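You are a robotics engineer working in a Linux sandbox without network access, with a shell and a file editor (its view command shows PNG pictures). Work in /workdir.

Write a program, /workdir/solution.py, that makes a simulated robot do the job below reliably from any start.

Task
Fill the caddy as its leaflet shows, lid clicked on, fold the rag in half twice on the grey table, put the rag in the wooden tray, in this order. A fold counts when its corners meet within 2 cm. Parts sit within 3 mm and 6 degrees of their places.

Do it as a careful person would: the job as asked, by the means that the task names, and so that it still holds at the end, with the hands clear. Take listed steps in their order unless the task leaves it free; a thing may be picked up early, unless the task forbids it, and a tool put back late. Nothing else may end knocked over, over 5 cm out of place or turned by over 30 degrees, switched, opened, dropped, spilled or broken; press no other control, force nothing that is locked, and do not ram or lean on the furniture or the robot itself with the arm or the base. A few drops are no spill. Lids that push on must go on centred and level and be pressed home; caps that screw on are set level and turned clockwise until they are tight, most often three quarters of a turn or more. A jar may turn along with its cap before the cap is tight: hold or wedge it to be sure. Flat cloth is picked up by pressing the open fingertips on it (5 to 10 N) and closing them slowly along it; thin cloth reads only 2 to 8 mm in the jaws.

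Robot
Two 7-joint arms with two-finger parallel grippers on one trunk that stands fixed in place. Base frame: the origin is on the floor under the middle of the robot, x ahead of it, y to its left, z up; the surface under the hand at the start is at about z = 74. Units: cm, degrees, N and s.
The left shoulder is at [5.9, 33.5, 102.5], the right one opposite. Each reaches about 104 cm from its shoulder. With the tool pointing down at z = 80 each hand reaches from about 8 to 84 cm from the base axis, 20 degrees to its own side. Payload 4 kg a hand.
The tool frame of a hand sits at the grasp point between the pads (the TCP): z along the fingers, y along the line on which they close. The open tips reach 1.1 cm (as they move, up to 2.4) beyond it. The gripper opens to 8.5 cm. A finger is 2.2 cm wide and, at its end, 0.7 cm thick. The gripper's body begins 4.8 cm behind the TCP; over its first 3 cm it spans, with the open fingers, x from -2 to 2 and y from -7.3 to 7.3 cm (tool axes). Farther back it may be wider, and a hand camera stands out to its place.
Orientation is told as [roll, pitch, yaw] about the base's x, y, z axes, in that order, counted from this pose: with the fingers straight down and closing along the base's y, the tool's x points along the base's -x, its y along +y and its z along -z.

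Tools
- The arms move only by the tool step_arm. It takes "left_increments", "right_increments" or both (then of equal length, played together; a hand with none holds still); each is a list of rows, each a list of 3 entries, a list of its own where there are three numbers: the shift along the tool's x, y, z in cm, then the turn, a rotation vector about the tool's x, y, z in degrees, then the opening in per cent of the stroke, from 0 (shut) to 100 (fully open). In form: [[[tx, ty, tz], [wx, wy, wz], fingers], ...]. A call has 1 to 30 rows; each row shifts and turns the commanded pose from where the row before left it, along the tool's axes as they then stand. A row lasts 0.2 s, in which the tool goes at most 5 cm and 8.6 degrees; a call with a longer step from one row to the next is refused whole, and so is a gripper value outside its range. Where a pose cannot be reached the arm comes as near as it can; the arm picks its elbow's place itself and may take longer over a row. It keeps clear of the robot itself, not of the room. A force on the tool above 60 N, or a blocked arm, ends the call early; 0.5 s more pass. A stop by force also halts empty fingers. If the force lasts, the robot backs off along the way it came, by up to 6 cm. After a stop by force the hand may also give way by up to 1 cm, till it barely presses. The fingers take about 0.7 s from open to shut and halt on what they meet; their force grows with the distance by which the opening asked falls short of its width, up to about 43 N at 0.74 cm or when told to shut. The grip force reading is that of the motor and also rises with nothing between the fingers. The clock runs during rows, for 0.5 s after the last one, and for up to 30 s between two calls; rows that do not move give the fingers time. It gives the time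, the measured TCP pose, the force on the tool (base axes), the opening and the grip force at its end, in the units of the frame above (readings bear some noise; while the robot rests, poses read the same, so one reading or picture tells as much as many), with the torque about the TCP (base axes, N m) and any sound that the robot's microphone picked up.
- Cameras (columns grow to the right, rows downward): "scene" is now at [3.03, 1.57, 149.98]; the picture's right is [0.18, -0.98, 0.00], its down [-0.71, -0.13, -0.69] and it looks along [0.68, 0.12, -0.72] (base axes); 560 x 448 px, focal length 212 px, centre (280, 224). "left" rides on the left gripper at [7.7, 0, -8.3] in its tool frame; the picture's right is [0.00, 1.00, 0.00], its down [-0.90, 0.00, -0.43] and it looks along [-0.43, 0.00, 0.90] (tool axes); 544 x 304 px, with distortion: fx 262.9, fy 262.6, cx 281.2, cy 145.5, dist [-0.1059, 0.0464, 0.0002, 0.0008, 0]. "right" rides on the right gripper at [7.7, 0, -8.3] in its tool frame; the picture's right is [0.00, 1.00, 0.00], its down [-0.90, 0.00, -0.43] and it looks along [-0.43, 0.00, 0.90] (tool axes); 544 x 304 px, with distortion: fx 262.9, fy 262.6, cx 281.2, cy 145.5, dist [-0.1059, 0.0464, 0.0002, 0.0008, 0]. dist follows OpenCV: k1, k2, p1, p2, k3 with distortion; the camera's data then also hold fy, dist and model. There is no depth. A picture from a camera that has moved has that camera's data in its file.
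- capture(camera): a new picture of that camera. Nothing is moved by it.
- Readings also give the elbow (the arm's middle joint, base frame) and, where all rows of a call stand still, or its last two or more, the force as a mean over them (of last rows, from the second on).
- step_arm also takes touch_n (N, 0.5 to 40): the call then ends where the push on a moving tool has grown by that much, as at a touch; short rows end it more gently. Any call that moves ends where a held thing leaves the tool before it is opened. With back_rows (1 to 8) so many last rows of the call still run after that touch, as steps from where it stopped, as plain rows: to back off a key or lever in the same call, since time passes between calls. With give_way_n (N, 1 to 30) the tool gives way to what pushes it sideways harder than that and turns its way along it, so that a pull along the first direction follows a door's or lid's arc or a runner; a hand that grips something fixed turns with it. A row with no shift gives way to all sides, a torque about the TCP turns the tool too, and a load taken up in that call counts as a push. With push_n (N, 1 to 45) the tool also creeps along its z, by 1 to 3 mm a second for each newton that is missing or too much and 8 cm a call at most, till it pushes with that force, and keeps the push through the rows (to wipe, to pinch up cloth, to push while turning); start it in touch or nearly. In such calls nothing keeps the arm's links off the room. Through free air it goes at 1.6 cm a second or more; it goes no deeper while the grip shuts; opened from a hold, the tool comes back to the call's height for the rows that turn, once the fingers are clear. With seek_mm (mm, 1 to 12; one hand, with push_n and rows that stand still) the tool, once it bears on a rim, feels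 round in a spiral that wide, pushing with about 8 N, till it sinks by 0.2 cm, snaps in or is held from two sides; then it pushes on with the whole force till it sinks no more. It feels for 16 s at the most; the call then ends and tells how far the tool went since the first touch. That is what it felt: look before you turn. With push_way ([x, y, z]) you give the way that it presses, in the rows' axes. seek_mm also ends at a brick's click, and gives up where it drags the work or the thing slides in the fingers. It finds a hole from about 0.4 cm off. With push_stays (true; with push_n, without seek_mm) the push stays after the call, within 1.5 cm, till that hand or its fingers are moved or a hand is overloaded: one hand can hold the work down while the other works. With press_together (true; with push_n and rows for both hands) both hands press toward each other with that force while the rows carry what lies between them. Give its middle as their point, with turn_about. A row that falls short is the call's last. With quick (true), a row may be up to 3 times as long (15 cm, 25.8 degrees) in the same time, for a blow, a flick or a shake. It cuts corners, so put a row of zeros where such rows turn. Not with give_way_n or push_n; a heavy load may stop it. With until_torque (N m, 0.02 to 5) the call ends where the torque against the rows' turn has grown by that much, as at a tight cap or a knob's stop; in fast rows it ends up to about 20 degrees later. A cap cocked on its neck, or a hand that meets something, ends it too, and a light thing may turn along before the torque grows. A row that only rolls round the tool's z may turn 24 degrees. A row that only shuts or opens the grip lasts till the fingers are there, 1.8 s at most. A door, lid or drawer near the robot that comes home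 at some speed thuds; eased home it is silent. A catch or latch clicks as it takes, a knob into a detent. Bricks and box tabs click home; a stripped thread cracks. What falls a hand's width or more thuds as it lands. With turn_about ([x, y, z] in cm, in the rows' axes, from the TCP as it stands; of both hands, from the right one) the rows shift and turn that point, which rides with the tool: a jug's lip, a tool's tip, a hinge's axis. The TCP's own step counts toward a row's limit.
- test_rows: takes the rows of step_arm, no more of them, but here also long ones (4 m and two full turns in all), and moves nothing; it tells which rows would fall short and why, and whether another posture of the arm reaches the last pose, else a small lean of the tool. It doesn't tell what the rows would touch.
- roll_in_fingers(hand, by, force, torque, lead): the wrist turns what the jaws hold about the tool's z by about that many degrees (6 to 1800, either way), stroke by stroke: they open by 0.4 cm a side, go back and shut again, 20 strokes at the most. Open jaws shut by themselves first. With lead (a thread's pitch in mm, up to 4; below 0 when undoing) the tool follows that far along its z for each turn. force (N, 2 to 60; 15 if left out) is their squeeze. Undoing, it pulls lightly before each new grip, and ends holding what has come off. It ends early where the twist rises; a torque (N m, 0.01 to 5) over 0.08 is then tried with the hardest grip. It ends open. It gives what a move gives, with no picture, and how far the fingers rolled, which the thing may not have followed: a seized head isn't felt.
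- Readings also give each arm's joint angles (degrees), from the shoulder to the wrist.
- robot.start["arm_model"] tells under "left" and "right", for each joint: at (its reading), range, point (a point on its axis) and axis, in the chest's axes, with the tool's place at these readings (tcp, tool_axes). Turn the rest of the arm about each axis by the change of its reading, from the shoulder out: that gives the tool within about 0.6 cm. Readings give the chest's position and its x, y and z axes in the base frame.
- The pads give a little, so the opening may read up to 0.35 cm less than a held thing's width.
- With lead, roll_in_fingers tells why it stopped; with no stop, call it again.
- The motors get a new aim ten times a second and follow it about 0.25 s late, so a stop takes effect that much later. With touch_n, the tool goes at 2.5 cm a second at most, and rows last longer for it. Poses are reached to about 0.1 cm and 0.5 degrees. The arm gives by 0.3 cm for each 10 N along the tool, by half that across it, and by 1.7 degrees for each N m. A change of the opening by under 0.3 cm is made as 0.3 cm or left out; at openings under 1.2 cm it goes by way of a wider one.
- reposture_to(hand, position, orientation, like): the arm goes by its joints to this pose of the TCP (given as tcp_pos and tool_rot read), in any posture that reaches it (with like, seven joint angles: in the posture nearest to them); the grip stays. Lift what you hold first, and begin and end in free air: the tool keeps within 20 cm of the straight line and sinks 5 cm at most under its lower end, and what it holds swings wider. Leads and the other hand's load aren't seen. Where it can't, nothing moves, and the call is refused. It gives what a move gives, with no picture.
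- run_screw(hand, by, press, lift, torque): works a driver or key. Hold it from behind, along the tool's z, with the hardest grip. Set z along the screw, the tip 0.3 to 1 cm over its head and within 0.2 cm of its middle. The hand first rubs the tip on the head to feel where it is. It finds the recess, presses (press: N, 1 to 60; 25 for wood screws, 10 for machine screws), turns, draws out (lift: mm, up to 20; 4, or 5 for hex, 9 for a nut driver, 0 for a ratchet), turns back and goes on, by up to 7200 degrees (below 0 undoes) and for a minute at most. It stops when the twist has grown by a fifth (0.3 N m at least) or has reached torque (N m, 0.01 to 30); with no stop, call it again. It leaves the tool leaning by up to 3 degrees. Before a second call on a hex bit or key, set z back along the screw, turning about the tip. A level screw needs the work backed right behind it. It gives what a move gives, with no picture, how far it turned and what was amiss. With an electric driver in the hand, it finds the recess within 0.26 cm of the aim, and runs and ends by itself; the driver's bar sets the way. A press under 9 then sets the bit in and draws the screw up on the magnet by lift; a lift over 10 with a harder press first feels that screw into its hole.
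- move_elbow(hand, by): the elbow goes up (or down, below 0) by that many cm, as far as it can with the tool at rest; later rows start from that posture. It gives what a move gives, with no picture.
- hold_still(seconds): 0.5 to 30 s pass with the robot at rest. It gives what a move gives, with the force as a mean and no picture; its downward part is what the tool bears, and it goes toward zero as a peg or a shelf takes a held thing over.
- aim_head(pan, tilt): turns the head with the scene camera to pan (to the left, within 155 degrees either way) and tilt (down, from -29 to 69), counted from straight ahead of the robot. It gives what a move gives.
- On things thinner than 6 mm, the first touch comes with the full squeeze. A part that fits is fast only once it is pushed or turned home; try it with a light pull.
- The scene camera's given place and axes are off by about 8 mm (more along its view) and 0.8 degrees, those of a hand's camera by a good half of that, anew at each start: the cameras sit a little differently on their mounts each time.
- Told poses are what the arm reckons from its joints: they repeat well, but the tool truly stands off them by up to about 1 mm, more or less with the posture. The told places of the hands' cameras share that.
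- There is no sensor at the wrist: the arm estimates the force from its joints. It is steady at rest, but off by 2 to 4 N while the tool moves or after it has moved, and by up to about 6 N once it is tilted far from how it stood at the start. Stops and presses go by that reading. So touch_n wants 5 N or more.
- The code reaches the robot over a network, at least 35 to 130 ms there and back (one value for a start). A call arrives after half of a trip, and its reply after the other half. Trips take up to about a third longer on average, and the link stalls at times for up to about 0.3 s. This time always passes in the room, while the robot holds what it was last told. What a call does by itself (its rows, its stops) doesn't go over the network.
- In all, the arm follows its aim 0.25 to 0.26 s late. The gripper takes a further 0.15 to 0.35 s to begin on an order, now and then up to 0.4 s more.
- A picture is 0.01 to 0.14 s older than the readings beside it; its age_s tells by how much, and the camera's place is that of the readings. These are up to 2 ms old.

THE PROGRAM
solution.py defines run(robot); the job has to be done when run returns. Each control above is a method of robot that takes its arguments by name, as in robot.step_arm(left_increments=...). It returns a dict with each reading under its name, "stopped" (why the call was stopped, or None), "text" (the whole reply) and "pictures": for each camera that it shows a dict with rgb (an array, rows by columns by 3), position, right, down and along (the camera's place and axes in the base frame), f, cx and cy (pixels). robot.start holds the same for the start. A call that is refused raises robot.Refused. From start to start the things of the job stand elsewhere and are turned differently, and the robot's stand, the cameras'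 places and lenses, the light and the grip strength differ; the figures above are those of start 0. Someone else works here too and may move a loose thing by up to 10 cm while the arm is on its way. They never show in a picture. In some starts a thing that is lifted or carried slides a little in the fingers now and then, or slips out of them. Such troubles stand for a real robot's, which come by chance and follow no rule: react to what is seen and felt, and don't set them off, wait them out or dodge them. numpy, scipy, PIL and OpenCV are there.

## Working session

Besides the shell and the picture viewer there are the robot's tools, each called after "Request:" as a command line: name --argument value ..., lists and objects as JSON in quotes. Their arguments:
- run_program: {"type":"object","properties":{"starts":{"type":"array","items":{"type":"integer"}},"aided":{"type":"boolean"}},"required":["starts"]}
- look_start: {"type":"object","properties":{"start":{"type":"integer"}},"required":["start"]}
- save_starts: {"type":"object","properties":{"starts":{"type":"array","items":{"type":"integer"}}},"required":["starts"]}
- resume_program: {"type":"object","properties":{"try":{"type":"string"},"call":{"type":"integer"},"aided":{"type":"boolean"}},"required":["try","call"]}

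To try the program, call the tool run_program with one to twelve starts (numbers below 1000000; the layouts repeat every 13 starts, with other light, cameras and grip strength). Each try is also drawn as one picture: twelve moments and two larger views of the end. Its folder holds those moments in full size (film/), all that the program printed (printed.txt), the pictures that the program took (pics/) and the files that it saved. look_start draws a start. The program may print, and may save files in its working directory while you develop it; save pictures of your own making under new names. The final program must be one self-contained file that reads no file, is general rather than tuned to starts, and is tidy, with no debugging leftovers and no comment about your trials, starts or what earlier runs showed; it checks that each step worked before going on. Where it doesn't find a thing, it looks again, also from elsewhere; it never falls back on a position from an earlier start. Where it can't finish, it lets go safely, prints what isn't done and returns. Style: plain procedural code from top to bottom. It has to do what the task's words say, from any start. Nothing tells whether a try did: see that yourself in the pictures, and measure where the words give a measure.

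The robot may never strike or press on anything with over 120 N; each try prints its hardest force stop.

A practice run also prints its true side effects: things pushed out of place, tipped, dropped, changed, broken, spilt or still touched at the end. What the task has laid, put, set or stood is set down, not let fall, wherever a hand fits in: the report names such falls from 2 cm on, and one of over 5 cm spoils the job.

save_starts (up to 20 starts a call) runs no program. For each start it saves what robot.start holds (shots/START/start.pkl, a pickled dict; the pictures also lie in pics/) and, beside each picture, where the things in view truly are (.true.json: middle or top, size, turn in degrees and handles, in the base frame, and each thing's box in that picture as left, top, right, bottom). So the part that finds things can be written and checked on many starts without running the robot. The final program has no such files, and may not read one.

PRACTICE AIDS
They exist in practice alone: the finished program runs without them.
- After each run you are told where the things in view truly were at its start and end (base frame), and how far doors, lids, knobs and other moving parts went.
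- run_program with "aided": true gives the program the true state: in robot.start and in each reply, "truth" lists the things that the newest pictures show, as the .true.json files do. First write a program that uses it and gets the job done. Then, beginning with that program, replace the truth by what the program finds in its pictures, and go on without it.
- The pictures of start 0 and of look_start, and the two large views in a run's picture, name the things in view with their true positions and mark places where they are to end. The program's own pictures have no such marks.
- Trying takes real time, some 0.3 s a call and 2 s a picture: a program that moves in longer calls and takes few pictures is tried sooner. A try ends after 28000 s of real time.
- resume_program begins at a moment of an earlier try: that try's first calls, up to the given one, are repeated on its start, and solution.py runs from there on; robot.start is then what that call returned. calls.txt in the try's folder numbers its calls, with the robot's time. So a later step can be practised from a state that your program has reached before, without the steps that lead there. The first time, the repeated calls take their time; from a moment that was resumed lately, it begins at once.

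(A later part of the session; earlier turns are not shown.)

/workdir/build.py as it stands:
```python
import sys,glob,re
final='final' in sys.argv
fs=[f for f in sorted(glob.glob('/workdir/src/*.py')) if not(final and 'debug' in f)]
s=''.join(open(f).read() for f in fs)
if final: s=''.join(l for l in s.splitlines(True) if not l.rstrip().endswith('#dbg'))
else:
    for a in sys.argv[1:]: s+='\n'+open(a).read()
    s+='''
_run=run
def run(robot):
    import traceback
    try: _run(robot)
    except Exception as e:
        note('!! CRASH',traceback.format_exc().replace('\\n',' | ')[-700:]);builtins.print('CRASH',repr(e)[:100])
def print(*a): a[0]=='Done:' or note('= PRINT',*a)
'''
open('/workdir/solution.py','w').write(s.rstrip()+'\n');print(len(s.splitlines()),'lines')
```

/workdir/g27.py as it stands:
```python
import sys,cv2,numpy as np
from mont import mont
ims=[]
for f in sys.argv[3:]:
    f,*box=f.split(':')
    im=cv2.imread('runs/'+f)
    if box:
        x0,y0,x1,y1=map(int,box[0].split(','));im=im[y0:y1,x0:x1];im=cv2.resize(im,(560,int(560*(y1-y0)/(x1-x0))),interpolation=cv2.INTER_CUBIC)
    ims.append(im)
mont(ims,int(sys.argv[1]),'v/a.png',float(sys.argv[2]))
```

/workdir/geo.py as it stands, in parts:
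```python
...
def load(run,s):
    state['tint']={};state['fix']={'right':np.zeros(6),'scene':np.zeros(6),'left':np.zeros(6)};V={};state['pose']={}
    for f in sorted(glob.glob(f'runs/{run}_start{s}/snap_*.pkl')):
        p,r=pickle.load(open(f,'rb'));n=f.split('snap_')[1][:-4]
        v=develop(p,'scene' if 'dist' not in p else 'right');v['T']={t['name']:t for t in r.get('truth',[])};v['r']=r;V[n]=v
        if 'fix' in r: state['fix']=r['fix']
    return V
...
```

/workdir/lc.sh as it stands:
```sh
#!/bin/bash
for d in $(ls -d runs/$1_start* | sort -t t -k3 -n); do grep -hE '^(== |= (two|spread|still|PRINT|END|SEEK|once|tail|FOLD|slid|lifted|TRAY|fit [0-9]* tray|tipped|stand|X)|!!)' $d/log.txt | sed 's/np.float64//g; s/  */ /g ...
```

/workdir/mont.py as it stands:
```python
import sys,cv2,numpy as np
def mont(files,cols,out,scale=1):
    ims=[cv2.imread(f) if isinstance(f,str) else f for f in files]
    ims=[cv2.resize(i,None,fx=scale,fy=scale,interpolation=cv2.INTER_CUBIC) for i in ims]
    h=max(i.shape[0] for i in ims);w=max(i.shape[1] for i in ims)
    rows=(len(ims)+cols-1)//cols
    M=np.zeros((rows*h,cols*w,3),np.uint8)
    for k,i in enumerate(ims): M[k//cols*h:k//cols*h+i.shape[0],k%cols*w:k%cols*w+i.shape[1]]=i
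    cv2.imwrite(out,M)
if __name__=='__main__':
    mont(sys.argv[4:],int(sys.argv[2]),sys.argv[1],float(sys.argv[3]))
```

```bash
cd /workdir && python3 build.py && python3 mock2.py 4 0 | tail -3
```

```text
1512 lines
= PRINT Stopped: the rag does not lie folded in the tray. Not done: putting the rag in the tray
mock ok 4 179.3 ['jar', 'lid', 'damper', 'brush']
mock ok 0 207.6 ['jar', 'lid', 'damper', 'brush']
```

Request:
run_program --starts '[90,91,92,93,94,95,96,98,99,86]' --aided true

```text
start 90: the program ran to its end; ended at 636 s after 322 calls; force stops 0; side effects: none; picture: runs/043_start90/film.png
truly, at the start (base frame, cm): paste caddy middle [45.8, -38.8, 75.4], turned -86.0 degrees; paste jar middle [48.4, -21.0, 77.0], turned 62.0 degrees; sponge damper middle [70.3, -26.4, 75.7], turned 23.0 degrees; round brush middle [59.5, -31.5, 75.9], turned -124.0 degrees; jar lid middle [83.8, -26.3, 74.7], turned 64.0 degrees; rag middle [55.8, 4.6, 74.1], its own corners [[40.7, 23.7, 74.1], [40.0, -12.5, 74.1], [70.0, -13.9, 74.1], [70.7, 22.3, 74.3]], 100% lying open; grey table top [65.3, 1.0, 74.0], turned -90.0 degrees; wooden tray top [54.3, 36.5, 74.5], turned -90.0 degrees; brush rest middle [60.2, -30.2, 74.9], turned -124.0 degrees
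truly, at the end (base frame, cm): paste caddy middle [45.9, -38.8, 75.4], turned -87.0 degrees; paste jar middle [47.7, -33.7, 78.0], turned -85.0 degrees; sponge damper middle [48.3, -43.6, 76.7], turned 112.0 degrees; round brush middle [42.6, -38.9, 76.6], turned -87.0 degrees; jar lid middle [47.7, -33.7, 80.8], turned -156.0 degrees; rag middle [53.6, 36.8, 75.0], its own corners [[44.4, 29.8, 75.0], [45.5, 30.1, 74.6], [44.5, 30.7, 74.7], [44.9, 30.5, 74.9]], 25% lying open; grey table top [65.3, 1.0, 74.0], turned -90.0 degrees; wooden tray top [54.3, 36.5, 74.5], turned -90.0 degrees; brush rest middle [60.2, -30.2, 74.9], turned -124.0 degrees; wooden tray middle [54.3, 36.5, 75.5], turned -90.0 degrees
truly, parts that move: light switch rocker turns from -7 (shut) to 7 (open) degrees: 7 at the start, 7 to 7 on the way, 7 at the end

start 91: the program ran to its end; ended at 420 s after 220 calls; force stops 0; side effects: none; picture: runs/043_start91/film.png
truly, at the start (base frame, cm): paste caddy middle [49.2, -24.7, 75.4], turned -88.0 degrees; paste jar middle [71.3, -11.2, 77.0], turned 64.0 degrees; sponge damper middle [70.8, -19.3, 75.7], turned -79.0 degrees; round brush middle [60.2, -26.8, 75.9], turned -76.0 degrees; jar lid middle [80.4, -25.3, 74.7], turned -108.0 degrees; rag middle [59.5, 10.2, 74.1], its own corners [[44.0, 29.0, 74.1], [44.1, -7.2, 74.1], [74.1, -8.0, 74.1], [74.0, 28.2, 74.3]], 100% lying open; grey table top [70.3, 11.0, 74.0], turned -90.0 degrees; wooden tray top [59.3, 46.5, 74.5], turned -90.0 degrees; brush rest middle [59.7, -25.4, 74.9], turned -76.0 degrees; wooden tray middle [59.3, 46.5, 75.5], turned -90.0 degrees; leaflet middle [88.9, 11.3, 87.3], turned -91.0 degrees
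truly, at the end (base frame, cm): paste caddy middle [49.4, -24.8, 75.4], turned -88.0 degrees; paste jar middle [51.3, -19.7, 78.0], turned -89.0 degrees; sponge damper middle [51.6, -29.6, 76.7], turned -37.0 degrees; round brush middle [46.1, -24.8, 76.6], turned -88.0 degrees; jar lid middle [51.3, -19.7, 80.8], turned -102.0 degrees; rag middle [58.3, 46.4, 75.1], its own corners [[49.0, 39.2, 74.8], [50.1, 39.7, 74.6], [49.1, 40.8, 74.7], [49.1, 41.3, 74.9]], 25% lying open; grey table top [70.3, 11.0, 74.0], turned -90.0 degrees; wooden tray top [59.3, 46.5, 74.5], turned -90.0 degrees; brush rest middle [59.7, -25.4, 74.9], turned -76.0 degrees
truly, parts that move: light switch rocker turns from -7 (shut) to 7 (open) degrees: 7 at the start, 7 to 7 on the way, 7 at the end

start 92: the program ran to its end; ended at 381 s after 202 calls; force stops 0; side effects: none; picture: runs/043_start92/film.png
truly, at the start (base frame, cm): paste caddy middle [46.6, -33.9, 75.4], turned 108.0 degrees; paste jar middle [66.6, -29.0, 77.0], turned 3.0 degrees; sponge damper middle [69.1, -40.0, 75.7], turned -18.0 degrees; round brush middle [59.5, -38.6, 75.9], turned -86.0 degrees; jar lid middle [70.6, -48.4, 74.7], turned 173.0 degrees; rag middle [56.9, -2.7, 74.1], its own corners [[40.3, 15.1, 74.1], [42.6, -21.0, 74.1], [72.6, -20.0, 74.1], [70.3, 16.2, 74.3]], 100% lying open; grey table top [65.3, -4.0, 74.0], turned -90.0 degrees; wooden tray top [54.3, 31.5, 74.5], turned -90.0 degrees; brush rest middle [59.2, -37.1, 74.9], turned -86.0 degrees; wooden tray middle [54.3, 31.5, 75.5], turned -90.0 degrees
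truly, at the end (base frame, cm): paste caddy middle [46.6, -33.9, 75.4], turned 108.0 degrees; paste jar middle [46.3, -39.3, 78.0], turned 109.0 degrees; sponge damper middle [43.2, -29.7, 76.7], turned -39.0 degrees; round brush middle [49.8, -32.8, 76.6], turned 108.0 degrees; jar lid middle [46.3, -39.3, 80.8], turned 159.0 degrees; rag middle [54.1, 31.9, 75.0], its own corners [[45.0, 25.3, 75.1], [45.1, 25.6, 74.6], [44.4, 25.7, 74.8], [45.4, 25.9, 74.9]], 26% lying open; grey table top [65.3, -4.0, 74.0], turned -90.0 degrees; wooden tray top [54.3, 31.5, 74.5], turned -90.0 degrees; brush rest middle [59.2, -37.1, 74.9], turned -86.0 degrees; wooden tray middle [54.3, 31.5, 75.5], turned -90.0 degrees
truly, parts that move: light switch rocker turns from -7 (shut) to 7 (open) degrees: 7 at the start, 7 to 7 on the way, 7 at the end

start 93: the program ran to its end; ended at 424 s after 224 calls; force stops 0; side effects: none; picture: runs/043_start93/film.png
truly, at the start (base frame, cm): paste caddy middle [48.2, -24.2, 75.4], turned -96.0 degrees; paste jar middle [66.5, -21.1, 77.0], turned 37.0 degrees; sponge damper middle [75.7, -18.0, 75.7], turned 22.0 degrees; round brush middle [59.0, -21.1, 75.9], turned -84.0 degrees; jar lid middle [76.2, -33.6, 74.7], turned 78.0 degrees; rag middle [54.5, 4.2, 74.1], its own corners [[40.5, 24.2, 74.1], [37.7, -12.0, 74.1], [67.6, -15.1, 74.1], [70.4, 21.0, 74.3]], 100% lying open; grey table top [65.3, 6.0, 74.0], turned -90.0 degrees; wooden tray top [54.3, 41.5, 74.5], turned -90.0 degrees; brush rest middle [58.6, -19.6, 74.9], turned -84.0 degrees; wooden tray middle [54.3, 41.5, 75.5], turned -90.0 degrees
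truly, at the end (base frame, cm): paste caddy middle [48.2, -24.1, 75.4], turned -96.0 degrees; paste jar middle [50.7, -19.3, 78.0], turned -96.0 degrees; sponge damper middle [49.6, -29.3, 76.7], turned 90.0 degrees; round brush middle [44.9, -23.8, 76.6], turned -96.0 degrees; jar lid middle [50.7, -19.3, 80.8], turned 101.0 degrees; rag middle [54.5, 42.1, 75.0], its own corners [[45.2, 35.3, 75.0], [46.2, 35.2, 74.6], [45.3, 35.6, 74.7], [45.9, 35.8, 74.9]], 26% lying open; grey table top [65.3, 6.0, 74.0], turned -90.0 degrees; wooden tray top [54.3, 41.5, 74.5], turned -90.0 degrees; brush rest middle [58.8, -19.6, 74.9], turned -84.0 degrees; wooden tray middle [54.3, 41.5, 75.5], turned -90.0 degrees

start 94: the program ran to its end; ended at 396 s after 217 calls; force stops 0; side effects: none; picture: runs/043_start94/film.png
truly, at the start (base frame, cm): paste caddy middle [45.9, -30.1, 75.4], turned -63.0 degrees; paste jar middle [67.7, -31.6, 77.0], turned 69.0 degrees; sponge damper middle [80.6, -36.9, 75.7], turned -163.0 degrees; round brush middle [60.0, -30.7, 75.9], turned -80.0 degrees; jar lid middle [69.1, -44.3, 74.7], turned 120.0 degrees; rag middle [56.0, 3.4, 74.1], its own corners [[40.9, 22.5, 74.1], [40.2, -13.7, 74.1], [70.2, -15.1, 74.1], [70.9, 21.1, 74.3]], 100% lying open; grey table top [65.3, 1.0, 74.0], turned -90.0 degrees; wooden tray top [54.3, 36.5, 74.5], turned -90.0 degrees; brush rest middle [59.6, -29.3, 74.9], turned -80.0 degrees; leaflet middle [83.9, 7.4, 87.3], turned -91.0 degrees
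truly, at the end (base frame, cm): paste caddy middle [45.9, -30.1, 75.4], turned -63.0 degrees; paste jar middle [45.5, -24.8, 78.0], turned -65.0 degrees; sponge damper middle [50.0, -33.7, 76.7], turned 166.0 degrees; round brush middle [42.9, -31.6, 76.6], turned -63.0 degrees; jar lid middle [45.5, -24.8, 80.8], turned 140.0 degrees; rag middle [54.0, 36.9, 75.0], its own corners [[44.5, 30.4, 75.0], [45.8, 29.9, 74.6], [44.8, 30.6, 74.7], [45.3, 30.4, 74.9]], 26% lying open; grey table top [65.3, 1.0, 74.0], turned -90.0 degrees; wooden tray top [54.3, 36.5, 74.5], turned -90.0 degrees; brush rest middle [59.6, -29.3, 74.9], turned -80.0 degrees; wooden tray middle [54.3, 36.5, 75.5], turned -90.0 degrees

start 95: the program ran to its end; ended at 415 s after 229 calls; force stops 0; side effects: none; picture: runs/043_start95/film.png
truly, at the start (base frame, cm): paste caddy middle [37.7, -38.2, 75.4], turned 91.0 degrees; paste jar middle [52.9, -26.2, 77.0], turned 166.0 degrees; sponge damper middle [58.3, -37.6, 75.7], turned -145.0 degrees; round brush middle [50.0, -41.5, 75.9], turned -89.0 degrees; jar lid middle [68.3, -46.8, 74.7], turned -25.0 degrees; rag middle [51.4, -1.0, 74.1], its own corners [[34.8, 16.9, 74.1], [37.0, -19.3, 74.1], [67.1, -18.3, 74.1], [64.8, 17.8, 74.3]], 100% lying open; grey table top [60.3, -4.0, 74.0], turned -90.0 degrees; wooden tray top [49.3, 31.5, 74.5], turned -90.0 degrees; brush rest middle [49.8, -40.0, 74.9], turned -89.0 degrees; wooden tray middle [49.3, 31.5, 75.5], turned -90.0 degrees; leaflet middle [78.1, 3.1, 87.3], turned -92.0 degrees
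truly, at the end (base frame, cm): paste caddy middle [37.8, -38.2, 75.4], turned 92.0 degrees; paste jar middle [36.1, -43.3, 78.0], turned 92.0 degrees; sponge damper middle [35.7, -33.3, 76.7], turned 174.0 degrees; round brush middle [41.3, -38.2, 76.6], turned 92.0 degrees; jar lid middle [36.1, -43.3, 80.8], turned -35.0 degrees; rag middle [49.0, 31.4, 75.1], its own corners [[40.5, 24.0, 75.1], [40.7, 24.4, 74.6], [40.1, 24.5, 74.7], [40.8, 24.7, 74.9]], 26% lying open; grey table top [60.3, -4.0, 74.0], turned -90.0 degrees; wooden tray top [49.3, 31.5, 74.5], turned -90.0 degrees; brush rest middle [49.8, -40.0, 74.9], turned -89.0 degrees; wooden tray middle [49.3, 31.5, 75.5], turned -90.0 degrees
truly, parts that move: light switch rocker turns from -7 (shut) to 7 (open) degrees: 7 at the start, 7 to 7 on the way, 7 at the end

start 96: the program ran to its end; ended at 359 s after 180 calls; force stops 0; side effects: none; picture: runs/043_start96/film.png
truly, at the start (base frame, cm): paste caddy middle [40.8, -48.3, 75.4], turned -2.0 degrees; paste jar middle [63.2, -32.7, 77.0], turned -65.0 degrees; sponge damper middle [71.5, -43.1, 75.7], turned 75.0 degrees; round brush middle [56.2, -37.5, 75.9], turned -87.0 degrees; jar lid middle [55.1, -50.5, 74.7], turned -12.0 degrees; rag middle [49.8, -7.5, 74.1], its own corners [[31.1, 8.1, 74.1], [37.8, -27.5, 74.1], [67.5, -22.7, 74.1], [60.8, 12.9, 74.3]], 100% lying open; grey table top [60.3, -4.0, 74.0], turned -90.0 degrees; wooden tray top [49.3, 31.5, 74.5], turned -90.0 degrees; brush rest middle [56.0, -36.0, 74.9], turned -87.0 degrees; wooden tray middle [49.3, 31.5, 75.5], turned -90.0 degrees
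truly, at the end (base frame, cm): paste caddy middle [40.8, -48.4, 75.4], turned -2.0 degrees; paste jar middle [35.8, -46.4, 78.0], turned -3.0 degrees; sponge damper middle [45.9, -46.6, 76.7], turned 65.0 degrees; round brush middle [40.7, -51.8, 76.6], turned -2.0 degrees; jar lid middle [35.8, -46.4, 80.8], turned -62.0 degrees; rag middle [48.9, 31.9, 75.0], its own corners [[39.9, 24.9, 75.0], [40.3, 25.2, 74.6], [39.7, 25.2, 74.7], [40.4, 25.4, 74.9]], 27% lying open; grey table top [60.3, -4.0, 74.0], turned -90.0 degrees; wooden tray top [49.3, 31.5, 74.5], turned -90.0 degrees; brush rest middle [56.1, -36.0, 74.9], turned -87.0 degrees; wooden tray middle [49.3, 31.5, 75.5], turned -90.0 degrees
truly, parts that move: light switch rocker turns from -7 (shut) to 7 (open) degrees: 7 at the start, 7 to 7 on the way, 7 at the end

start 98: the program ran to its end; ended at 371 s after 190 calls; force stops 0; side effects: none; picture: runs/043_start98/film.png
truly, at the start (base frame, cm): paste caddy middle [42.2, -37.1, 75.4], turned -98.0 degrees; paste jar middle [69.2, -37.2, 77.0], turned -102.0 degrees; sponge damper middle [78.5, -35.5, 75.7], turned 82.0 degrees; round brush middle [60.6, -34.1, 75.9], turned -71.0 degrees; jar lid middle [68.1, -47.2, 74.7], turned -97.0 degrees; rag middle [50.2, -5.3, 74.1], its own corners [[36.8, 15.0, 74.1], [33.0, -21.0, 74.1], [62.8, -24.9, 74.1], [66.5, 11.0, 74.3]], 100% lying open; grey table top [60.3, -4.0, 74.0], turned -90.0 degrees; wooden tray top [49.3, 31.5, 74.5], turned -90.0 degrees; brush rest middle [59.9, -32.8, 74.9], turned -71.0 degrees; wooden tray middle [49.3, 31.5, 75.5], turned -90.0 degrees; leaflet middle [77.3, -3.6, 87.3], turned -91.0 degrees
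truly, at the end (base frame, cm): paste caddy middle [42.6, -37.8, 75.4], turned -97.0 degrees; paste jar middle [45.1, -33.0, 78.0], turned -94.0 degrees; sponge damper middle [44.0, -43.0, 76.7], turned 172.0 degrees; round brush middle [39.3, -37.3, 76.6], turned -97.0 degrees; jar lid middle [45.1, -33.0, 80.8], turned -78.0 degrees; rag middle [49.2, 31.6, 75.2], its own corners [[40.3, 24.4, 74.9], [41.2, 24.5, 74.6], [40.4, 24.7, 74.6], [40.7, 25.2, 74.8]], 24% lying open; grey table top [60.3, -4.0, 74.0], turned -90.0 degrees; wooden tray top [49.3, 31.5, 74.5], turned -90.0 degrees; wooden tray middle [49.3, 31.5, 75.5], turned -90.0 degrees; brush rest middle [59.9, -32.8, 74.9], turned -71.0 degrees
truly, parts that move: light switch rocker turns from -7 (shut) to 7 (open) degrees: 7 at the start, 7 to 7 on the way, 7 at the end

start 99: the program ran to its end; ended at 439 s after 223 calls; force stops 0; side effects: none; picture: runs/043_start99/film.png
truly, at the start (base frame, cm): paste caddy middle [46.1, -33.7, 75.4], turned 92.0 degrees; paste jar middle [72.5, -24.0, 77.0], turned 106.0 degrees; sponge damper middle [58.5, -22.7, 75.7], turned -50.0 degrees; round brush middle [64.3, -35.4, 75.9], turned -94.0 degrees; jar lid middle [85.3, -22.6, 74.7], turned 16.0 degrees; rag middle [56.3, 2.5, 74.1], its own corners [[40.9, 21.4, 74.1], [40.8, -14.8, 74.1], [70.8, -15.8, 74.1], [70.9, 20.4, 74.3]], 100% lying open; grey table top [65.3, 1.0, 74.0], turned -90.0 degrees; wooden tray top [54.3, 36.5, 74.5], turned -90.0 degrees; brush rest middle [64.3, -33.9, 74.9], turned -94.0 degrees; wooden tray middle [54.3, 36.5, 75.5], turned -90.0 degrees; leaflet middle [83.0, 8.5, 87.3], turned -92.0 degrees
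truly, at the end (base frame, cm): paste caddy middle [46.1, -33.7, 75.4], turned 92.0 degrees; paste jar middle [44.3, -38.7, 78.0], turned 92.0 degrees; sponge damper middle [44.0, -28.7, 76.7], turned -10.0 degrees; round brush middle [49.5, -33.5, 76.6], turned 92.0 degrees; jar lid middle [44.3, -38.7, 80.8], turned -45.0 degrees; rag middle [53.9, 36.9, 75.0], its own corners [[44.7, 29.8, 74.9], [45.7, 30.1, 74.6], [45.0, 30.4, 74.7], [45.7, 30.0, 74.8]], 26% lying open; grey table top [65.3, 1.0, 74.0], turned -90.0 degrees; wooden tray top [54.3, 36.5, 74.5], turned -90.0 degrees; brush rest middle [64.3, -33.9, 74.9], turned -94.0 degrees; wooden tray middle [54.3, 36.5, 75.5], turned -90.0 degrees

start 86: the program ran to its end; ended at 537 s after 248 calls; force stops 0; side effects: none; picture: runs/043_start86/film.png
truly, at the start (base frame, cm): paste caddy middle [46.1, -33.7, 75.4], turned 92.0 degrees; paste jar middle [72.5, -24.0, 77.0], turned 106.0 degrees; sponge damper middle [58.5, -22.7, 75.7], turned -50.0 degrees; round brush middle [64.3, -35.4, 75.9], turned -94.0 degrees; jar lid middle [85.3, -22.6, 74.7], turned 16.0 degrees; rag middle [56.3, 2.5, 74.1], its own corners [[40.9, 21.4, 74.1], [40.8, -14.8, 74.1], [70.8, -15.8, 74.1], [70.9, 20.4, 74.3]], 100% lying open; grey table top [65.3, 1.0, 74.0], turned -90.0 degrees; wooden tray top [54.3, 36.5, 74.5], turned -90.0 degrees; brush rest middle [64.3, -33.9, 74.9], turned -94.0 degrees; wooden tray middle [54.3, 36.5, 75.5], turned -90.0 degrees; leaflet middle [83.0, 8.5, 87.3], turned -92.0 degrees
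truly, at the end (base frame, cm): paste caddy middle [46.0, -33.7, 75.4], turned 91.0 degrees; paste jar middle [44.1, -38.8, 78.0], turned 101.0 degrees; sponge damper middle [58.5, -22.7, 75.7], turned -50.0 degrees; round brush middle [64.4, -35.5, 75.9], turned -92.0 degrees; jar lid middle [60.7, -34.1, 75.0], turned -85.0 degrees; rag middle [56.3, 2.5, 74.1], its own corners [[40.9, 21.4, 74.1], [40.8, -14.8, 74.1], [70.8, -15.8, 74.1], [70.9, 20.4, 74.3]], 100% lying open; grey table top [65.3, 1.0, 74.0], turned -90.0 degrees; wooden tray top [54.3, 36.5, 74.5], turned -90.0 degrees; brush rest middle [64.5, -34.2, 74.9], turned -91.0 degrees; wooden tray middle [54.3, 36.5, 75.5], turned -90.0 degrees
```

```bash
cd /workdir && ./lc.sh 043 170 | grep -E '==|PRINT|END|FOLD|TRAY|!!|SEEK|tipped|stand'
```

```text
== start 86
= PRINT Trying again: the jaws missed the lid
!! t=152.3 | r [40.45 -35.61 85.29] [0.1 25.3 163.6] F[1.4 1.0 -1.3] w5.16 J[4 16 2 145 -59 -9 41] ['right hand out of reach, approached as far as the arm can: row 23 (ro
= PRINT Trying again: a pose is out of reach
!! t=215.2 | r [39.45 -35.87 85.29] [0.2 25.4 162.9] F[-0.4 0.0 -2.2] w5.16 J[-51 48 -85 145 94 63 -116] ['right hand out of reach, approached as far as the arm can: row 
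= PRINT Trying again: a pose is out of reach
!! t=272.1 | r [39.22 -35.95 85.57] [0.3 25.5 162.3] F[-1.0 0.9 -0.9] w5.11 J[-51 48 -86 145 93 64 -117] ['right hand out of reach, approached as far as the arm can: row 
= PRINT Trying again: a pose is out of reach
!! t=329.1 | r [39.24 -36.0 85.48] [0.1 25.0 162.2] F[0.6 1.4 -1.6] w5.11 J[-52 48 -86 145 93 63 -116] ['right hand out of reach, approached as far as the arm can: row 24
= PRINT Trying again: a pose is out of reach
!! t=386.6 | r [39.53 -35.86 85.29] [0.5 25.4 162.8] F[0.2 1.3 -0.8] w5.09 J[-50 49 -86 145 93 65 -117] ['right hand out of reach, approached as far as the arm can: row 2
= PRINT Trying again: a pose is out of reach
!! t=388.8 | r [50.08 -34.14 89.28] [0.4 24.0 172.7] F[-0.8 1.0 -1.0] w4.03 J[-51 53 -88 124 84 65 -84] stopped in row 9 (right hand): the held thing left the tool; the c
= PRINT On the way back: stopped in row 9 (right hand): the held thing left the tool; the commanded pose is now the measured one
= SEEK lid [0.53 0.12 0.91] None
= SEEK lid [-0.2 -0.47 1.09] None
= SEEK lid [-0.23 -0.5 1.09] None
= PRINT Trying again: the lid does not go into its place
!! GAVE UP the lid is not in its place
= PRINT Stopped: the lid is not in its place. Not done: filling the caddy, the first fold, the second fold, putting the rag in the tray
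== start 90
!! t=67.1 | r [43.2 -29.54 83.53] [-0.4 0.3 153.6] F[-0.2 -0.1 -0.9] w3.88 J[29 29 33 119 -25 39 -6] stopped in row 19 (right hand): the held thing left the tool; the com
= PRINT Trying again: stopped in row 19 (right hand): the held thing left the tool; the commanded pose is now the measured one
= tipped 13 jar 1.23 err [0.06 0.11 -0.1 ] tilt 95 at -94 true 90 -3.0 [73.0, 80.0]
= stand jar [0.12 86.46 -24. 136.49 56. ]
= tipped 16 jar 1.27 err [-0.04 0.17 0.36] tilt 174 at -9 true 180 80.0 [74.0, 80.0]
= stand jar [0.24 171.33 0. 136.49 56. ]
= tipped 19 jar 1.40 err [0. 0.1 0.02] tilt 89 at -44 true 90 47.0 [73.6, 79.4]
= stand jar [0.6 136. -24. 136.49 56. ]
= PRINT Trying again: the fingers met something beside the jar
!! t=310.9 | r [42.59 -22.94 83.65] [0.1 0.1 -87.1] F[1.1 0.5 0.3] w3.45 J[4 28 -16 116 12 37 66] stopped in row 7 (right hand): the held thing left the tool; the command
= PRINT Trying again: stopped in row 7 (right hand): the held thing left the tool; the commanded pose is now the measured one
= END jar [0. 0.06 -0. ] 2.0 lid [-5. 2.06 1. ] damper [-0.08 0.15 -0. ] brush [-0.07 0.1 -0. ] 0.0
= FOLD w 2.45 2.4 seen [-0.6 0.7] true [-0.1 0.5] 03 [-1. -0.2] 12 [0.9 -0.7] top [-0.4 0. ] MAX 1.4 h 76.7 [-4.7 18.59 15.15 0.94]
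= TRAY w 8.53 2.4 true [-9.3 -6.5] 03 [-0.5 -0.7] 12 [1. -0.6] top [-0.3 -0.3] MAX 1.2 h 76.9 [-4.57 16.84 14.91 0.92] [-7.99 -7.78] [9.38 7.78]
== start 91
= PRINT Trying again: the jaws missed the damper
= END jar [-0.03 0.08 -0. ] -1.0 lid [-5.03 2.08 1. ] damper [-0.13 0.03 -0. ] brush [-0.12 0.1 -0. ] 0.0
= FOLD w 2.37 2.37 seen [0.2 0.6] true [0. 1.3] 03 [-0.4 -2.1] 12 [1.1 -1.4] top [-0.1 0.1] MAX 2.2 h 77.0 [-3.95 18.6 15.27 0.93]
= TRAY w 8.52 2.41 true [-9.7 -5.9] 03 [-0. -2.1] 12 [1. -1.1] top [-0.5 -0. ] MAX 2.1 h 77.3 [-3.22 17.15 14.97 0.9 ] [-7.96 -7.54] [9.75 7.55]
== start 92
!! t=107.5 | r [61.3 -45.1 80.58] [-0.2 0.1 156.4] F[1.8 0.3 0.8] w3.67 J[0 50 23 79 -21 55 4] stopped in row 7 (right hand): the held thing left the tool; the commanded 
= PRINT Trying again: stopped in row 7 (right hand): the held thing left the tool; the commanded pose is now the measured one
= END jar [-0.04 -0.05 -0. ] 1.0 lid [-5.04 1.95 1. ] damper [0.05 -0.06 -0. ] brush [0.06 0.02 -0. ] 0.0
= FOLD w 2.46 2.42 seen [-0.2 0.5] true [-0. 0.3] 03 [-0.5 -0.5] 12 [0.6 -0.2] top [0.4 0.2] MAX 1.1 h 76.7 [-4.76 18.62 15.36 0.94]
= TRAY w 8.5 2.38 true [-9.3 -5.6] 03 [-0.4 -0.6] 12 [0.7 -0.1] top [0.5 -0. ] MAX 1.0 h 77.3 [-7.39 17.86 15.12 0.9 ] [-8.58 -8.57] [9.39 7.98]
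== start 93
= PRINT Trying again: the jaws missed the lid
!! t=182.9 | r [65.2 -22.37 86.55] [-0.1 8.1 -173.6] F[0.1 2.1 -0.1] w2.95 J[13 43 4 78 -3 51 -1] stopped in row 8 (right hand): the held thing left the tool; the command
= PRINT Trying again: stopped in row 8 (right hand): the held thing left the tool; the commanded pose is now the measured one
= END jar [-0.04 -0.02 -0. ] 0.0 lid [-5.04 1.98 1. ] damper [0.03 -0.06 -0. ] brush [0.05 0.09 -0. ] 0.0
= FOLD w 2.35 2.4 seen [-0.4 0.9] true [-0.3 0.7] 03 [-0.7 -0.4] 12 [0.9 -0.5] top [-0.1 0.1] MAX 1.0 h 76.8 [-6.23 18.4 15.1 0.95]
= TRAY w 8.53 2.4 true [-8.4 -6.1] 03 [-0.7 -0.5] 12 [0.9 -0.4] top [-0.2 0.1] MAX 1.1 h 76.9 [-1.83 17.3 14.88 0.93] [-8.78 -8.19] [8.58 6.97]
== start 94
= END jar [0.1 0.05 -0. ] -2.0 lid [-4.9 2.05 1. ] damper [0.07 0.02 -0. ] brush [-0.03 0.05 -0. ] 0.0
= FOLD w 2.46 2.38 seen [-0.4 1.1] true [-0.1 0.6] 03 [-1. -0.] 12 [1.1 -0.7] top [-0.3 0.3] MAX 1.5 h 77.0 [-3.95 18.47 15.18 0.95]
= TRAY w 8.5 2.38 true [-9.1 -7. ] 03 [-0.8 -0. ] 12 [1. -0.7] top [-0.4 0.1] MAX 1.4 h 77.1 [-3.69 17.41 15.09 0.93] [-8.42 -8.22] [9.62 7.42]
== start 95
= END jar [-0.04 -0.12 -0. ] 0.0 lid [-5.04 1.88 1. ] damper [-0.03 -0.07 -0. ] brush [-0.12 -0.1 -0. ] 0.0
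= FOLD w 2.45 2.35 seen [-0.2 0.5] true [-0.1 0.5] 03 [-0.5 -0.5] 12 [0.7 -0.2] top [0.1 0.2] MAX 0.8 h 76.9 [-4.84 18.33 15.26 0.94]
!! t=360.4 | l [32.08 9.01 82.67] [0.4 0.1 177.9] F[0.5 -0.8 -0.6] w7.68 J[46 26 5 122 -5 32 -35] stopped in row 3 (left hand): the held thing left the tool; the commande
= TRAY w 8.52 2.4 true [-9. -7.3] 03 [-0.3 -0.7] 12 [0.6 -0.1] top [0.3 -0.1] MAX 0.8 h 77.4 [-1.98 17.26 14.96 0.9 ] [-8.16 -7.4 ] [9.06 7.75]
== start 96
= END jar [-0.07 -0.18 -0. ] -1.0 lid [-5.07 1.82 1. ] damper [0.03 -0.02 -0. ] brush [0.02 -0. -0. ] 0.0
= FOLD w 2.43 2.39 seen [-0.2 0.7] true [-0.2 0.5] 03 [-0.6 -0.4] 12 [0.6 -0.1] top [0.1 0.3] MAX 0.8 h 77.0 [-4.29 18.43 15.13 0.94]
= TRAY w 8.47 2.43 true [-10. -6.8] 03 [-0.5 -0.5] 12 [0.6 0. ] top [0.2 -0. ] MAX 0.8 h 77.5 [0.41 17.4 15.4 0.91] [-8. -8.01] [9.45 7.35]
== start 98
!! t=180.8 {'push_n': 10 'seek_mm': 5 'push_way': [0.2419218955996677 0.0 0.9702957262759965]} | r [44.57 -43.33 79.12] [0.0 -14.6 150.1] F[0.1 0.2 1.7] w4.19 J[5 46 36 1
= SEEK damper [0.21 -0.47 0.01] stopped in row 5 (right hand): it sank and bears again, or is held from two sides; the commanded pose is now the measured one
= END jar [-0.07 -0.1 -0. ] 3.0 lid [-5.07 1.9 1. ] damper [-0.01 0.02 -0. ] brush [-0.09 0.06 -0. ] 0.0
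= FOLD w 2.45 2.39 seen [-0. 0.6] true [0. 0.4] 03 [-0.6 -0.7] 12 [0.7 -0.2] top [-0.3 0.4] MAX 1.0 h 77.0 [-3.75 18.45 15.1 0.94]
= TRAY w 8.53 2.36 true [-8.5 -6.8] 03 [-0.4 -0.8] 12 [0.8 -0.2] top [-0.3 0.2] MAX 1.0 h 78.4 [-3.21 16.68 14.71 0.89] [-8.2 -7.4] [8.4 7.6]
== start 99
= PRINT Trying again: the jar is not where it was seen
= PRINT Trying again: the fingers met something beside the lid
= END jar [0.07 -0.03 -0. ] 0.0 lid [-4.93 1.97 1. ] damper [0.07 -0.08 -0. ] brush [0.08 -0. -0. ] 0.0
= FOLD w 2.37 2.39 seen [-0.2 0.7] true [0.1 0.6] 03 [-1.1 -0.1] 12 [0.9 -0.8] top [-0.1 -0.2] MAX 1.3 h 76.8 [-4.64 18.39 15.13 0.94]
= TRAY w 8.53 2.39 true [-8.2 -6.5] 03 [-1. -0.2] 12 [0.7 -0.3] top [-0.1 -0.4] MAX 1.1 h 77.5 [-2.49 17.42 15.03 0.89] [-8.2 -8. ] [9.4 7.2]
```

```bash
cd /workdir && grep -E '^(=|!!)' runs/043_start86/log.txt | sed 's/  */ /g' | cut -c1-190 | head -90; echo; grep -E '= (once|tail|FOLD|slid|lifted|TRAY|X low)' runs/043_start91/log.txt | cut -c1-150
```

```text
== start 86
= fit 3 caddy search 0.95 err [-0.08 -0.34 0. ] -0.6
= calib [ 0.31 -0.05 0.14 -0.1 0.09 0.33] [0.99 0.99 0.95 0.99 0.96]
= fit 6 caddy calib 0.00 err [0.01 0.12 0. ] -0.3
= fit 6 jar search 0.39 err [0.09 0.02 0. ] -106.0
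= fit 6 lid search 0.71 err [0.12 0.03 0. ] -16.0
= fit 6 damper search 0.96 err [0.07 0.09 0. ] 50.0
= fit 6 brush search 0.81 err [ 0.21 0.06 -0.05] 0.3
= fit 7 jar label 0.98 err [0.07 0.09 0. ] -106.0
= fit 8 jar label 0.98 err [-0.02 -0.06 0. ] -106.0
= fit 8 jar yaw 0.28 err [-0.08 -0.06 0. ] -2.0
= plan jar [ 2.89 44. 0. 31.65]
= fit 9 jar 0.96 err [0.06 0.05 0. ] -2.0
= fit 10 jar held 0.76 err [ 0.07 -0. 0.12] 2.7 slip [-0.22 -0.03 0.01]
= fit 10 caddy 0.84 err [0.15 0.1 0. ] -0.4
= touch jar [-0. 0.12 0.13] [2.0, 0.7, 0.3] False
= fit 11 jar 0.98 err [ 0.12 -0.02 0. ] 2.6
= fit 11 caddy 0.84 err [0.17 0. 0. ] 0.3
= fit 12 jar label 0.98 err [-0.03 0.1 0. ] 2.6
= fit 13 jar label 0.96 err [-0.13 0.06 0. ] 2.6
= fit 13 jar yaw 56.10 err [-0.12 -0.01 0. ] -1.0
= check jar [0.04 0.06 0. ] -3.3
= plan lid [ -1.32 180. 20. 170. ]
= fit 14 lid 0.98 err [-0.11 0.11 0. ] -16.0
= PRINT Trying again: the jaws missed the lid
= fit 15 caddy 0.85 err [-0.05 0.1 0. ] 0.3
= fit 18 lid search 0.85 err [0.15 0.09 0. ] -13.0
= plan lid [ 0.09 210. 26. 160. ]
= fit 19 lid 0.98 err [-0.16 -0.03 0. ] -13.0
!! t=152.3 | r [40.45 -35.61 85.29] [0.1 25.3 163.6] F[1.4 1.0 -1.3] w5.16 J[4 16 2 145 -59 -9 41] ['right hand out of reach, approached as far as the arm can: row 23 (row 23: joint 4 at its
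= PRINT Trying again: a pose is out of reach
= fit 20 caddy 0.86 err [-0.05 0.1 0. ] 0.3
= fit 23 lid search 0.89 err [0.17 0.08 0. ] -15.0
= plan lid [ 0.15 210. 26. 160. ]
= fit 24 lid 0.98 err [-0.17 0.03 0. ] -15.0
!! t=215.2 | r [39.45 -35.87 85.29] [0.2 25.4 162.9] F[-0.4 0.0 -2.2] w5.16 J[-51 48 -85 145 94 63 -116] ['right hand out of reach, approached as far as the arm can: row 24 (row 24: joint 4 
= PRINT Trying again: a pose is out of reach
= fit 25 caddy 0.85 err [0.04 0.13 0. ] 0.3
= fit 28 lid search 0.90 err [ 0.13 -0.02 0. ] -16.0
= plan lid [ 0.35 210. 26. 160. ]
= fit 29 lid 0.98 err [-0.09 0.12 0. ] -16.0
!! t=272.1 | r [39.22 -35.95 85.57] [0.3 25.5 162.3] F[-1.0 0.9 -0.9] w5.11 J[-51 48 -86 145 93 64 -117] ['right hand out of reach, approached as far as the arm can: row 24 (row 24: joint 4 
= PRINT Trying again: a pose is out of reach
= fit 30 caddy 0.86 err [0.03 0.12 0. ] 0.3
= fit 33 lid search 0.89 err [0.16 0.03 0. ] -17.0
= plan lid [ 0.45 210. 26. 160. ]
= fit 34 lid 0.98 err [-0.16 0.09 0. ] -17.0
!! t=329.1 | r [39.24 -36.0 85.48] [0.1 25.0 162.2] F[0.6 1.4 -1.6] w5.11 J[-52 48 -86 145 93 63 -116] ['right hand out of reach, approached as far as the arm can: row 24 (row 24: joint 4 at
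= PRINT Trying again: a pose is out of reach
= fit 35 caddy 0.86 err [0.04 0.13 0. ] 0.3
= fit 38 lid search 0.84 err [ 0.1 -0.04 0. ] -17.0
= plan lid [ 0.65 210. 26. 160. ]
= fit 39 lid 0.98 err [-0.1 0.1 0. ] -17.0
!! t=386.6 | r [39.53 -35.86 85.29] [0.5 25.4 162.8] F[0.2 1.3 -0.8] w5.09 J[-50 49 -86 145 93 65 -117] ['right hand out of reach, approached as far as the arm can: row 24 (row 24: joint 4 a
= PRINT Trying again: a pose is out of reach
!! t=388.8 | r [50.08 -34.14 89.28] [0.4 24.0 172.7] F[-0.8 1.0 -1.0] w4.03 J[-51 53 -88 124 84 65 -84] stopped in row 9 (right hand): the held thing left the tool; the commanded pose is now
= PRINT On the way back: stopped in row 9 (right hand): the held thing left the tool; the commanded pose is now the measured one
= fit 40 caddy 0.86 err [0.07 0.13 0. ] 0.3
= fit 43 lid search 0.50 err [ 0.06 -0.03 0.7 ] 87.0 TILT 174
= plan lid [ 2.42 180. 0. 170. ]
= fit 44 lid 0.84 err [-0.09 0.11 -0.3 ] 87.0 TILT 174
= fit 45 lid held 0.74 err [0.1 0.12 0.05] -172.7 TILT 173 slip [ 0.09 -0.05 0.32]
= fit 45 jar 0.92 err [0.05 0.12 0. ] 2.3
= touch lid [0.05 0.03 1.13] [-0.5, 1.7, -0.1] False
= touch lid [-0.03 0.02 0.98] [-0.6, 0.2, 1.0] False
= touch lid [-0.02 0.04 0.97] [-0.3, 0.6, 0.7] False
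= fit 46 lid held 0.95 err [-0.03 0.08 0.21] -172.7 TILT 178 slip [-0.02 -0.09 -0.07]
= SEEK lid [0.53 0.12 0.91] None
= fit 47 lid held 0.92 err [0.07 0.09 0.21] -172.7 TILT 179 slip [-0.05 -0.08 -0.17]
= fit 47 jar 0.96 err [0.07 0.09 0. ] -0.7
= touch lid [ 0.04 -0. 1.14] [0.4, 0.4, 1.5] False
= touch lid [0.06 0.02 1.14] [0.2, 0.1, 1.3] False
= touch lid [0.07 0.04 1.14] [-0.2, 0.1, 0.3] False
= fit 48 lid held 0.95 err [0.02 0.04 0.21] -173.7 TILT 179 slip [-0.05 -0.05 -0.24]
= SEEK lid [-0.2 -0.47 1.09] None
= fit 49 lid held 0.97 err [0.08 0.12 0.21] -173.7 TILT 179 slip [-0.03 -0.11 -0.18]
= fit 49 jar 0.98 err [0. 0.14 0. ] -5.7
= touch lid [-0. 0.02 1.14] [-0.5, 1.3, 1.9] False
= touch lid [ 0.01 -0. 1.14] [-0.2, 0.6, 1.3] False
= touch lid [ 0.02 -0.01 1.14] [-1.1, 0.3, 1.5] False
= fit 50 lid held 0.95 err [-0.01 0.1 0.2 ] -173.7 TILT 179 slip [-0.03 -0.14 -0.24]
= SEEK lid [-0.23 -0.5 1.09] None
= PRINT Trying again: the lid does not go into its place
!! GAVE UP the lid is not in its place
= PRINT Stopped: the lid is not in its place. Not done: filling the caddy, the first fold, the second fold, putting the rag in the tray

= once w 0.23 2.41 seen [-0.5 -0.1] true [-0.   1.3] 03 [ 0.  -2.4] 12 [-0.2 -1.7]
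= tail w 0.23 0.23 seen [4.4 0.4] true [4.5 1.5] 03 [-0.5 -1.3] 12 [ 1.  -1.4]
= FOLD w 2.37 2.37 seen [0.2 0.6] true [0.  1.3] 03 [-0.4 -2.1] 12 [ 1.1 -1.4] top [-0.1  0.1] MAX 2.2 h 77.0 [-3.95 18.6  15.27  0.93]
= slid w 7.68 2.37 seen [-0.7  0. ] true [0.1 0.9] 03 [-0.3 -2. ] 12 [ 0.9 -1.5] top [-0.4  0.3] MAX 2.2 h 76.9
= lifted w 0.33 0.4 true [ 5.4 10. ] 03 [-0.4 -1.6] 12 [ 1.3 -0.8] top [-0.8 -0.1] MAX 2.2 h 95.4
= TRAY w 8.52 2.41 true [-9.7 -5.9] 03 [-0.  -2.1] 12 [ 1.  -1.1] top [-0.5 -0. ] MAX 2.1 h 77.3 [-3.22 17.15 14.97  0.9 ] [-7.96 -7.54] [9.75 7.55]
```

```bash
cd /workdir && sed -n '/= END/,/= once/p' runs/043_start91/log.txt | sed 's/  */ /g; s/ J\[[^]]*\]//g' | cut -c1-230; ls runs/043_start91/snap* | tail -12; grep -n -i "slip\|moved\|slid" runs/043_start91/calls.txt | head
```

```text
= END jar [-0.03 0.08 -0. ] -1.0 lid [-5.03 2.08 1. ] damper [-0.13 0.03 -0. ] brush [-0.12 0.1 -0. ] 0.0
 t=249.6 | r [46.05 -27.07 91.6] [-0.1 8.3 -88.4] F[2.0 0.0 0.4] w8.52 
 t=254.8 | r [54.65 -8.06 117.76] [-6.4 -3.7 89.8] F[-0.6 1.1 -1.1] w8.52 
 picture 31 find_spread_rag
 t=261.6 | r [48.52 13.51 117.62] [14.8 13.9 -86.6] F[1.4 -0.5 0.3] w8.52 
 picture 32 find_spread_rag
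= two [0.2 0. 0.07 0.2 0.07 0.07 0.07 0.13] [np.float64(40.41251063528635), np.float64(40.34233548108862)]
 picture 33 find_spread_rag
= spread 1.0 err [ 0.4 -0.4 0.1 0.2 -0.2 -0.1 0.1 -0.5] edge 0.08
= fit 33 tray search 0.74 
 t=279.6 | l [59.1 25.81 77.17] [0.1 0.1 88.0] F[0.3 -0.4 0.9] w4.52 | r [58.72 -4.51 77.35] [0.1 0.0 -91.8] F[1.3 1.3 1.0] w4.52 
 picture 34 pinch_sides
= still there 0.7022900763358778
 t=282.2 {'push_n': 7} | l [59.0 25.83 76.53] [0.2 0.1 88.0] F[0.5 -0.4 2.4] w4.52 | r [58.61 -4.6 76.36] [0.0 0.0 -91.8] F[1.7 1.0 1.3] w4.52 
 t=292.8 {'push_n': 7} | l [59.12 25.72 76.48] [-0.2 0.0 88.0] F[-0.1 -0.1 7.6] w0.23 | r [58.79 -4.46 76.53] [0.6 0.1 -91.5] F[1.0 1.5 7.0] w0.2 
 t=295.8 | l [39.01 19.94 92.01] [0.0 0.1 89.9] F[1.3 0.3 0.8] w0.23 | r [39.59 -10.52 91.92] [-0.5 -0.4 -90.1] F[2.3 1.7 0.3] w0.2 
 t=301.8 | l [43.15 17.66 77.45] [15.3 -0.1 164.9] F[1.1 -2.5 0.9] w0.23 | r [71.91 9.25 77.57] [14.3 -12.2 -16.7] F[-0.6 0.3 1.8] w0.2 
 t=303.7 | r [71.9 9.23 77.57] [14.3 -12.2 -16.7] F[0.2 0.7 1.4] w2.41 
 t=305.1 | r [71.88 9.2 80.61] [14.3 -12.2 -16.7] F[1.1 0.8 -0.8] w2.41 
 t=307.3 | r [65.86 1.35 92.58] [14.3 -12.2 -16.7] F[1.7 0.4 1.4] w2.41 
 picture 35 find_corner
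= once w 0.23 2.41 seen [-0.5 -0.1] true [-0. 1.3] 03 [ 0. -2.4] 12 [-0.2 -1.7]
runs/043_start91/snap_29_line_up.pkl
runs/043_start91/snap_30_is_in_place.pkl
runs/043_start91/snap_31_find_spread_rag.pkl
runs/043_start91/snap_32_find_spread_rag.pkl
runs/043_start91/snap_33_find_spread_rag.pkl
runs/043_start91/snap_34_pinch_sides.pkl
runs/043_start91/snap_35_find_corner.pkl
runs/043_start91/snap_36_find_corner.pkl
runs/043_start91/snap_37_check_folded.pkl
runs/043_start91/snap_38_find_corner.pkl
runs/043_start91/snap_39_put_in_tray.pkl
runs/043_start91/snap_40_look_with_left.pkl
```

```bash
cd /workdir && python3 - <<'E'
import pickle,numpy as np
for f in ('33_find_spread_rag','34_pinch_sides','35_find_corner'):
    r=pickle.load(open(f'runs/043_start91/snap_{f}.pkl','rb'))[1];t={t['name']:t for t in r['truth']}['rag'];print(f,t['own_corners'])
E
ls runs/043_start91/film; ls runs/043_start91/pics | grep scene.png | tail -7; grep -h "= once" runs/0[34]*_start{0,13,39,52,65,78,91}/log.txt 2>/dev/null; grep -h -A2 "still there" runs/041_start78/log.txt runs/043_start9[2-9]/log.txt | sed 's/  */ /g; s/ J\[[^]]*\]//g' | grep push | cut -c1-200
```

```text
33_find_spread_rag [[44.0, 29.0, 74.1], [44.1, -7.2, 74.1], [74.1, -8.0, 74.1], [74.0, 28.2, 74.3]]
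34_pinch_sides [[44.0, 29.0, 74.1], [44.1, -7.2, 74.1], [74.1, -8.0, 74.1], [74.0, 28.2, 74.3]]
35_find_corner [[37.4, 5.1, 72.3], [72.1, -3.4, 74.1], [72.7, -1.8, 74.1], [38.0, 7.4, 73.0]]
00_0s.png
01_23s.png
02_54s.png
03_80s.png
04_107s.png
05_135s.png
06_169s.png
07_210s.png
08_262s.png
09_308s.png
10_364s.png
11_420s.png
188_scene.png
193_scene.png
203_scene.png
215_scene.png
223_scene.png
229_scene.png
243_scene.png
= once w 0.25 2.45 seen [-0.1 -0. ] true [0.4 0.2] 03 [-0.9 -0.1] 12 [-0.9 -0.5]
= once w 0.25 2.45 seen [-0.5  0.5] true [0.1 0.8] 03 [-0.5 -0.7] 12 [-0.8 -0.3]
= once w 0.23 2.44 seen [-0.7  0.2] true [0.1 0.4] 03 [-0.6 -0.6] 12 [-0.6 -0.6]
= once w 0.23 2.41 seen [-0.5 -0.1] true [-0.   1.3] 03 [ 0.  -2.4] 12 [-0.2 -1.7]
 t=74.5 {'push_n': 7} | l [59.05 25.83 76.58] [0.0 -0.1 88.2] F[-0.1 1.2 2.5] w4.51 | r [58.8 -4.35 76.3] [0.0 0.2 -91.6] F[-0.8 -1.6 5.2] w4.56 
 t=83.9 {'push_n': 7} | l [59.17 25.83 76.58] [-0.4 -0.1 88.2] F[-1.2 1.7 7.8] w0.23 | r [58.92 -4.24 76.54] [0.5 0.5 -91.5] F[-0.1 0.1 6.5] w0.23 
 t=250.2 {'push_n': 7} | l [55.51 13.19 76.32] [-0.1 -0.1 92.0] F[-0.7 -0.9 3.4] w4.56 | r [57.02 -17.29 76.61] [0.1 0.2 -88.2] F[0.8 0.9 2.6] w4.52 
 t=260.4 {'push_n': 7} | l [55.54 13.13 76.56] [-0.4 -0.1 92.0] F[-1.5 -2.1 6.6] w0.23 | r [57.15 -17.18 76.56] [0.5 0.1 -88.3] F[0.1 1.4 7.3] w0.23 
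 t=291.2 {'push_n': 7} | l [55.29 19.99 76.54] [0.2 -0.1 83.6] F[0.8 1.3 1.6] w4.53 | r [52.76 -10.2 76.3] [0.0 0.0 -96.1] F[0.3 -0.2 5.9] w4.53 
 t=300.8 {'push_n': 7} | l [55.38 19.92 76.56] [-0.3 -0.1 83.5] F[-1.0 0.9 7.8] w0.28 | r [52.87 -10.15 76.52] [0.6 0.3 -96.0] F[2.3 2.1 6.0] w0.25 
 t=259.7 {'push_n': 7} | l [55.86 19.17 76.33] [-0.1 0.0 87.1] F[-1.7 2.6 6.4] w4.56 | r [54.79 -11.23 76.59] [0.1 -0.2 -92.8] F[-1.8 -1.0 2.1] w4.52 
 t=272.2 {'push_n': 7} | l [55.91 19.13 76.55] [-0.5 0.1 87.2] F[0.2 2.1 6.9] w0.23 | r [54.98 -11.21 76.55] [0.7 0.2 -92.6] F[-1.6 -0.3 6.1] w0.2 
 t=283.9 {'push_n': 7} | l [49.85 14.75 76.34] [-0.2 0.0 92.1] F[0.8 -1.1 4.5] w4.56 | r [51.51 -15.63 76.27] [0.3 -0.1 -87.8] F[-1.1 -1.9 6.1] w4.56 
 t=292.7 {'push_n': 7} | l [49.97 14.75 76.57] [-0.5 -0.1 91.9] F[-1.4 0.5 7.2] w0.24 | r [51.64 -15.59 76.52] [0.8 0.2 -88.0] F[1.1 -1.0 7.2] w0.19 
 t=216.5 {'push_n': 7} | l [46.5 7.7 76.4] [-0.1 0.2 98.9] F[-0.9 0.9 4.2] w4.52 | r [51.74 -22.05 76.54] [0.2 0.3 -81.0] F[-0.6 -1.9 2.1] w4.48 
 t=230.5 {'push_n': 7} | l [46.48 7.67 76.6] [0.0 0.0 98.9] F[0.5 1.8 7.7] w0.25 | r [51.9 -21.98 76.53] [0.5 0.1 -81.2] F[-1.1 -0.1 7.1] w0.21 
 t=240.3 {'push_n': 7} | l [51.25 10.33 76.57] [0.0 -0.1 82.3] F[2.8 1.0 0.9] w4.53 | r [47.83 -19.84 76.62] [0.1 0.0 -97.5] F[0.7 0.0 0.8] w4.53 
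 t=251.0 {'push_n': 7} | l [51.41 10.33 76.56] [-0.3 0.3 82.4] F[2.1 -2.3 6.5] w0.25 | r [48.0 -19.83 76.54] [0.6 0.1 -97.5] F[0.3 0.6 6.8] w0.19 
 t=302.0 {'push_n': 7} | l [55.79 18.39 76.3] [-0.2 -0.1 87.7] F[-3.6 0.8 8.1] w4.55 | r [55.24 -11.89 76.27] [0.1 0.2 -91.7] F[-1.8 -1.2 5.1] w4.55 
 t=312.4 {'push_n': 7} | l [55.84 18.36 76.53] [-0.5 -0.2 87.6] F[-1.8 0.2 7.2] w0.23 | r [55.44 -11.82 76.52] [0.2 0.4 -92.0] F[0.1 0.6 7.3] w0.36 
```

```bash
cd /workdir && rm -f v/a.png; python3 g27.py 3 1 043_start91/pics/193_scene.png:170,100,400,284 043_start91/pics/203_scene.png:170,100,400,284 043_start91/pics/215_scene.png:170,100,400,284 043_start91/film/09_308s.png 041_start78/pics/0$(ls runs/041_start78/pics | grep scene.png | sed -n 5p | cut -c2-):170,100,400,284; python3 -c "
import cv2;print(cv2.imread('/workdir/v/a.png').shape)"
```

```text
(896, 1920, 3)
```

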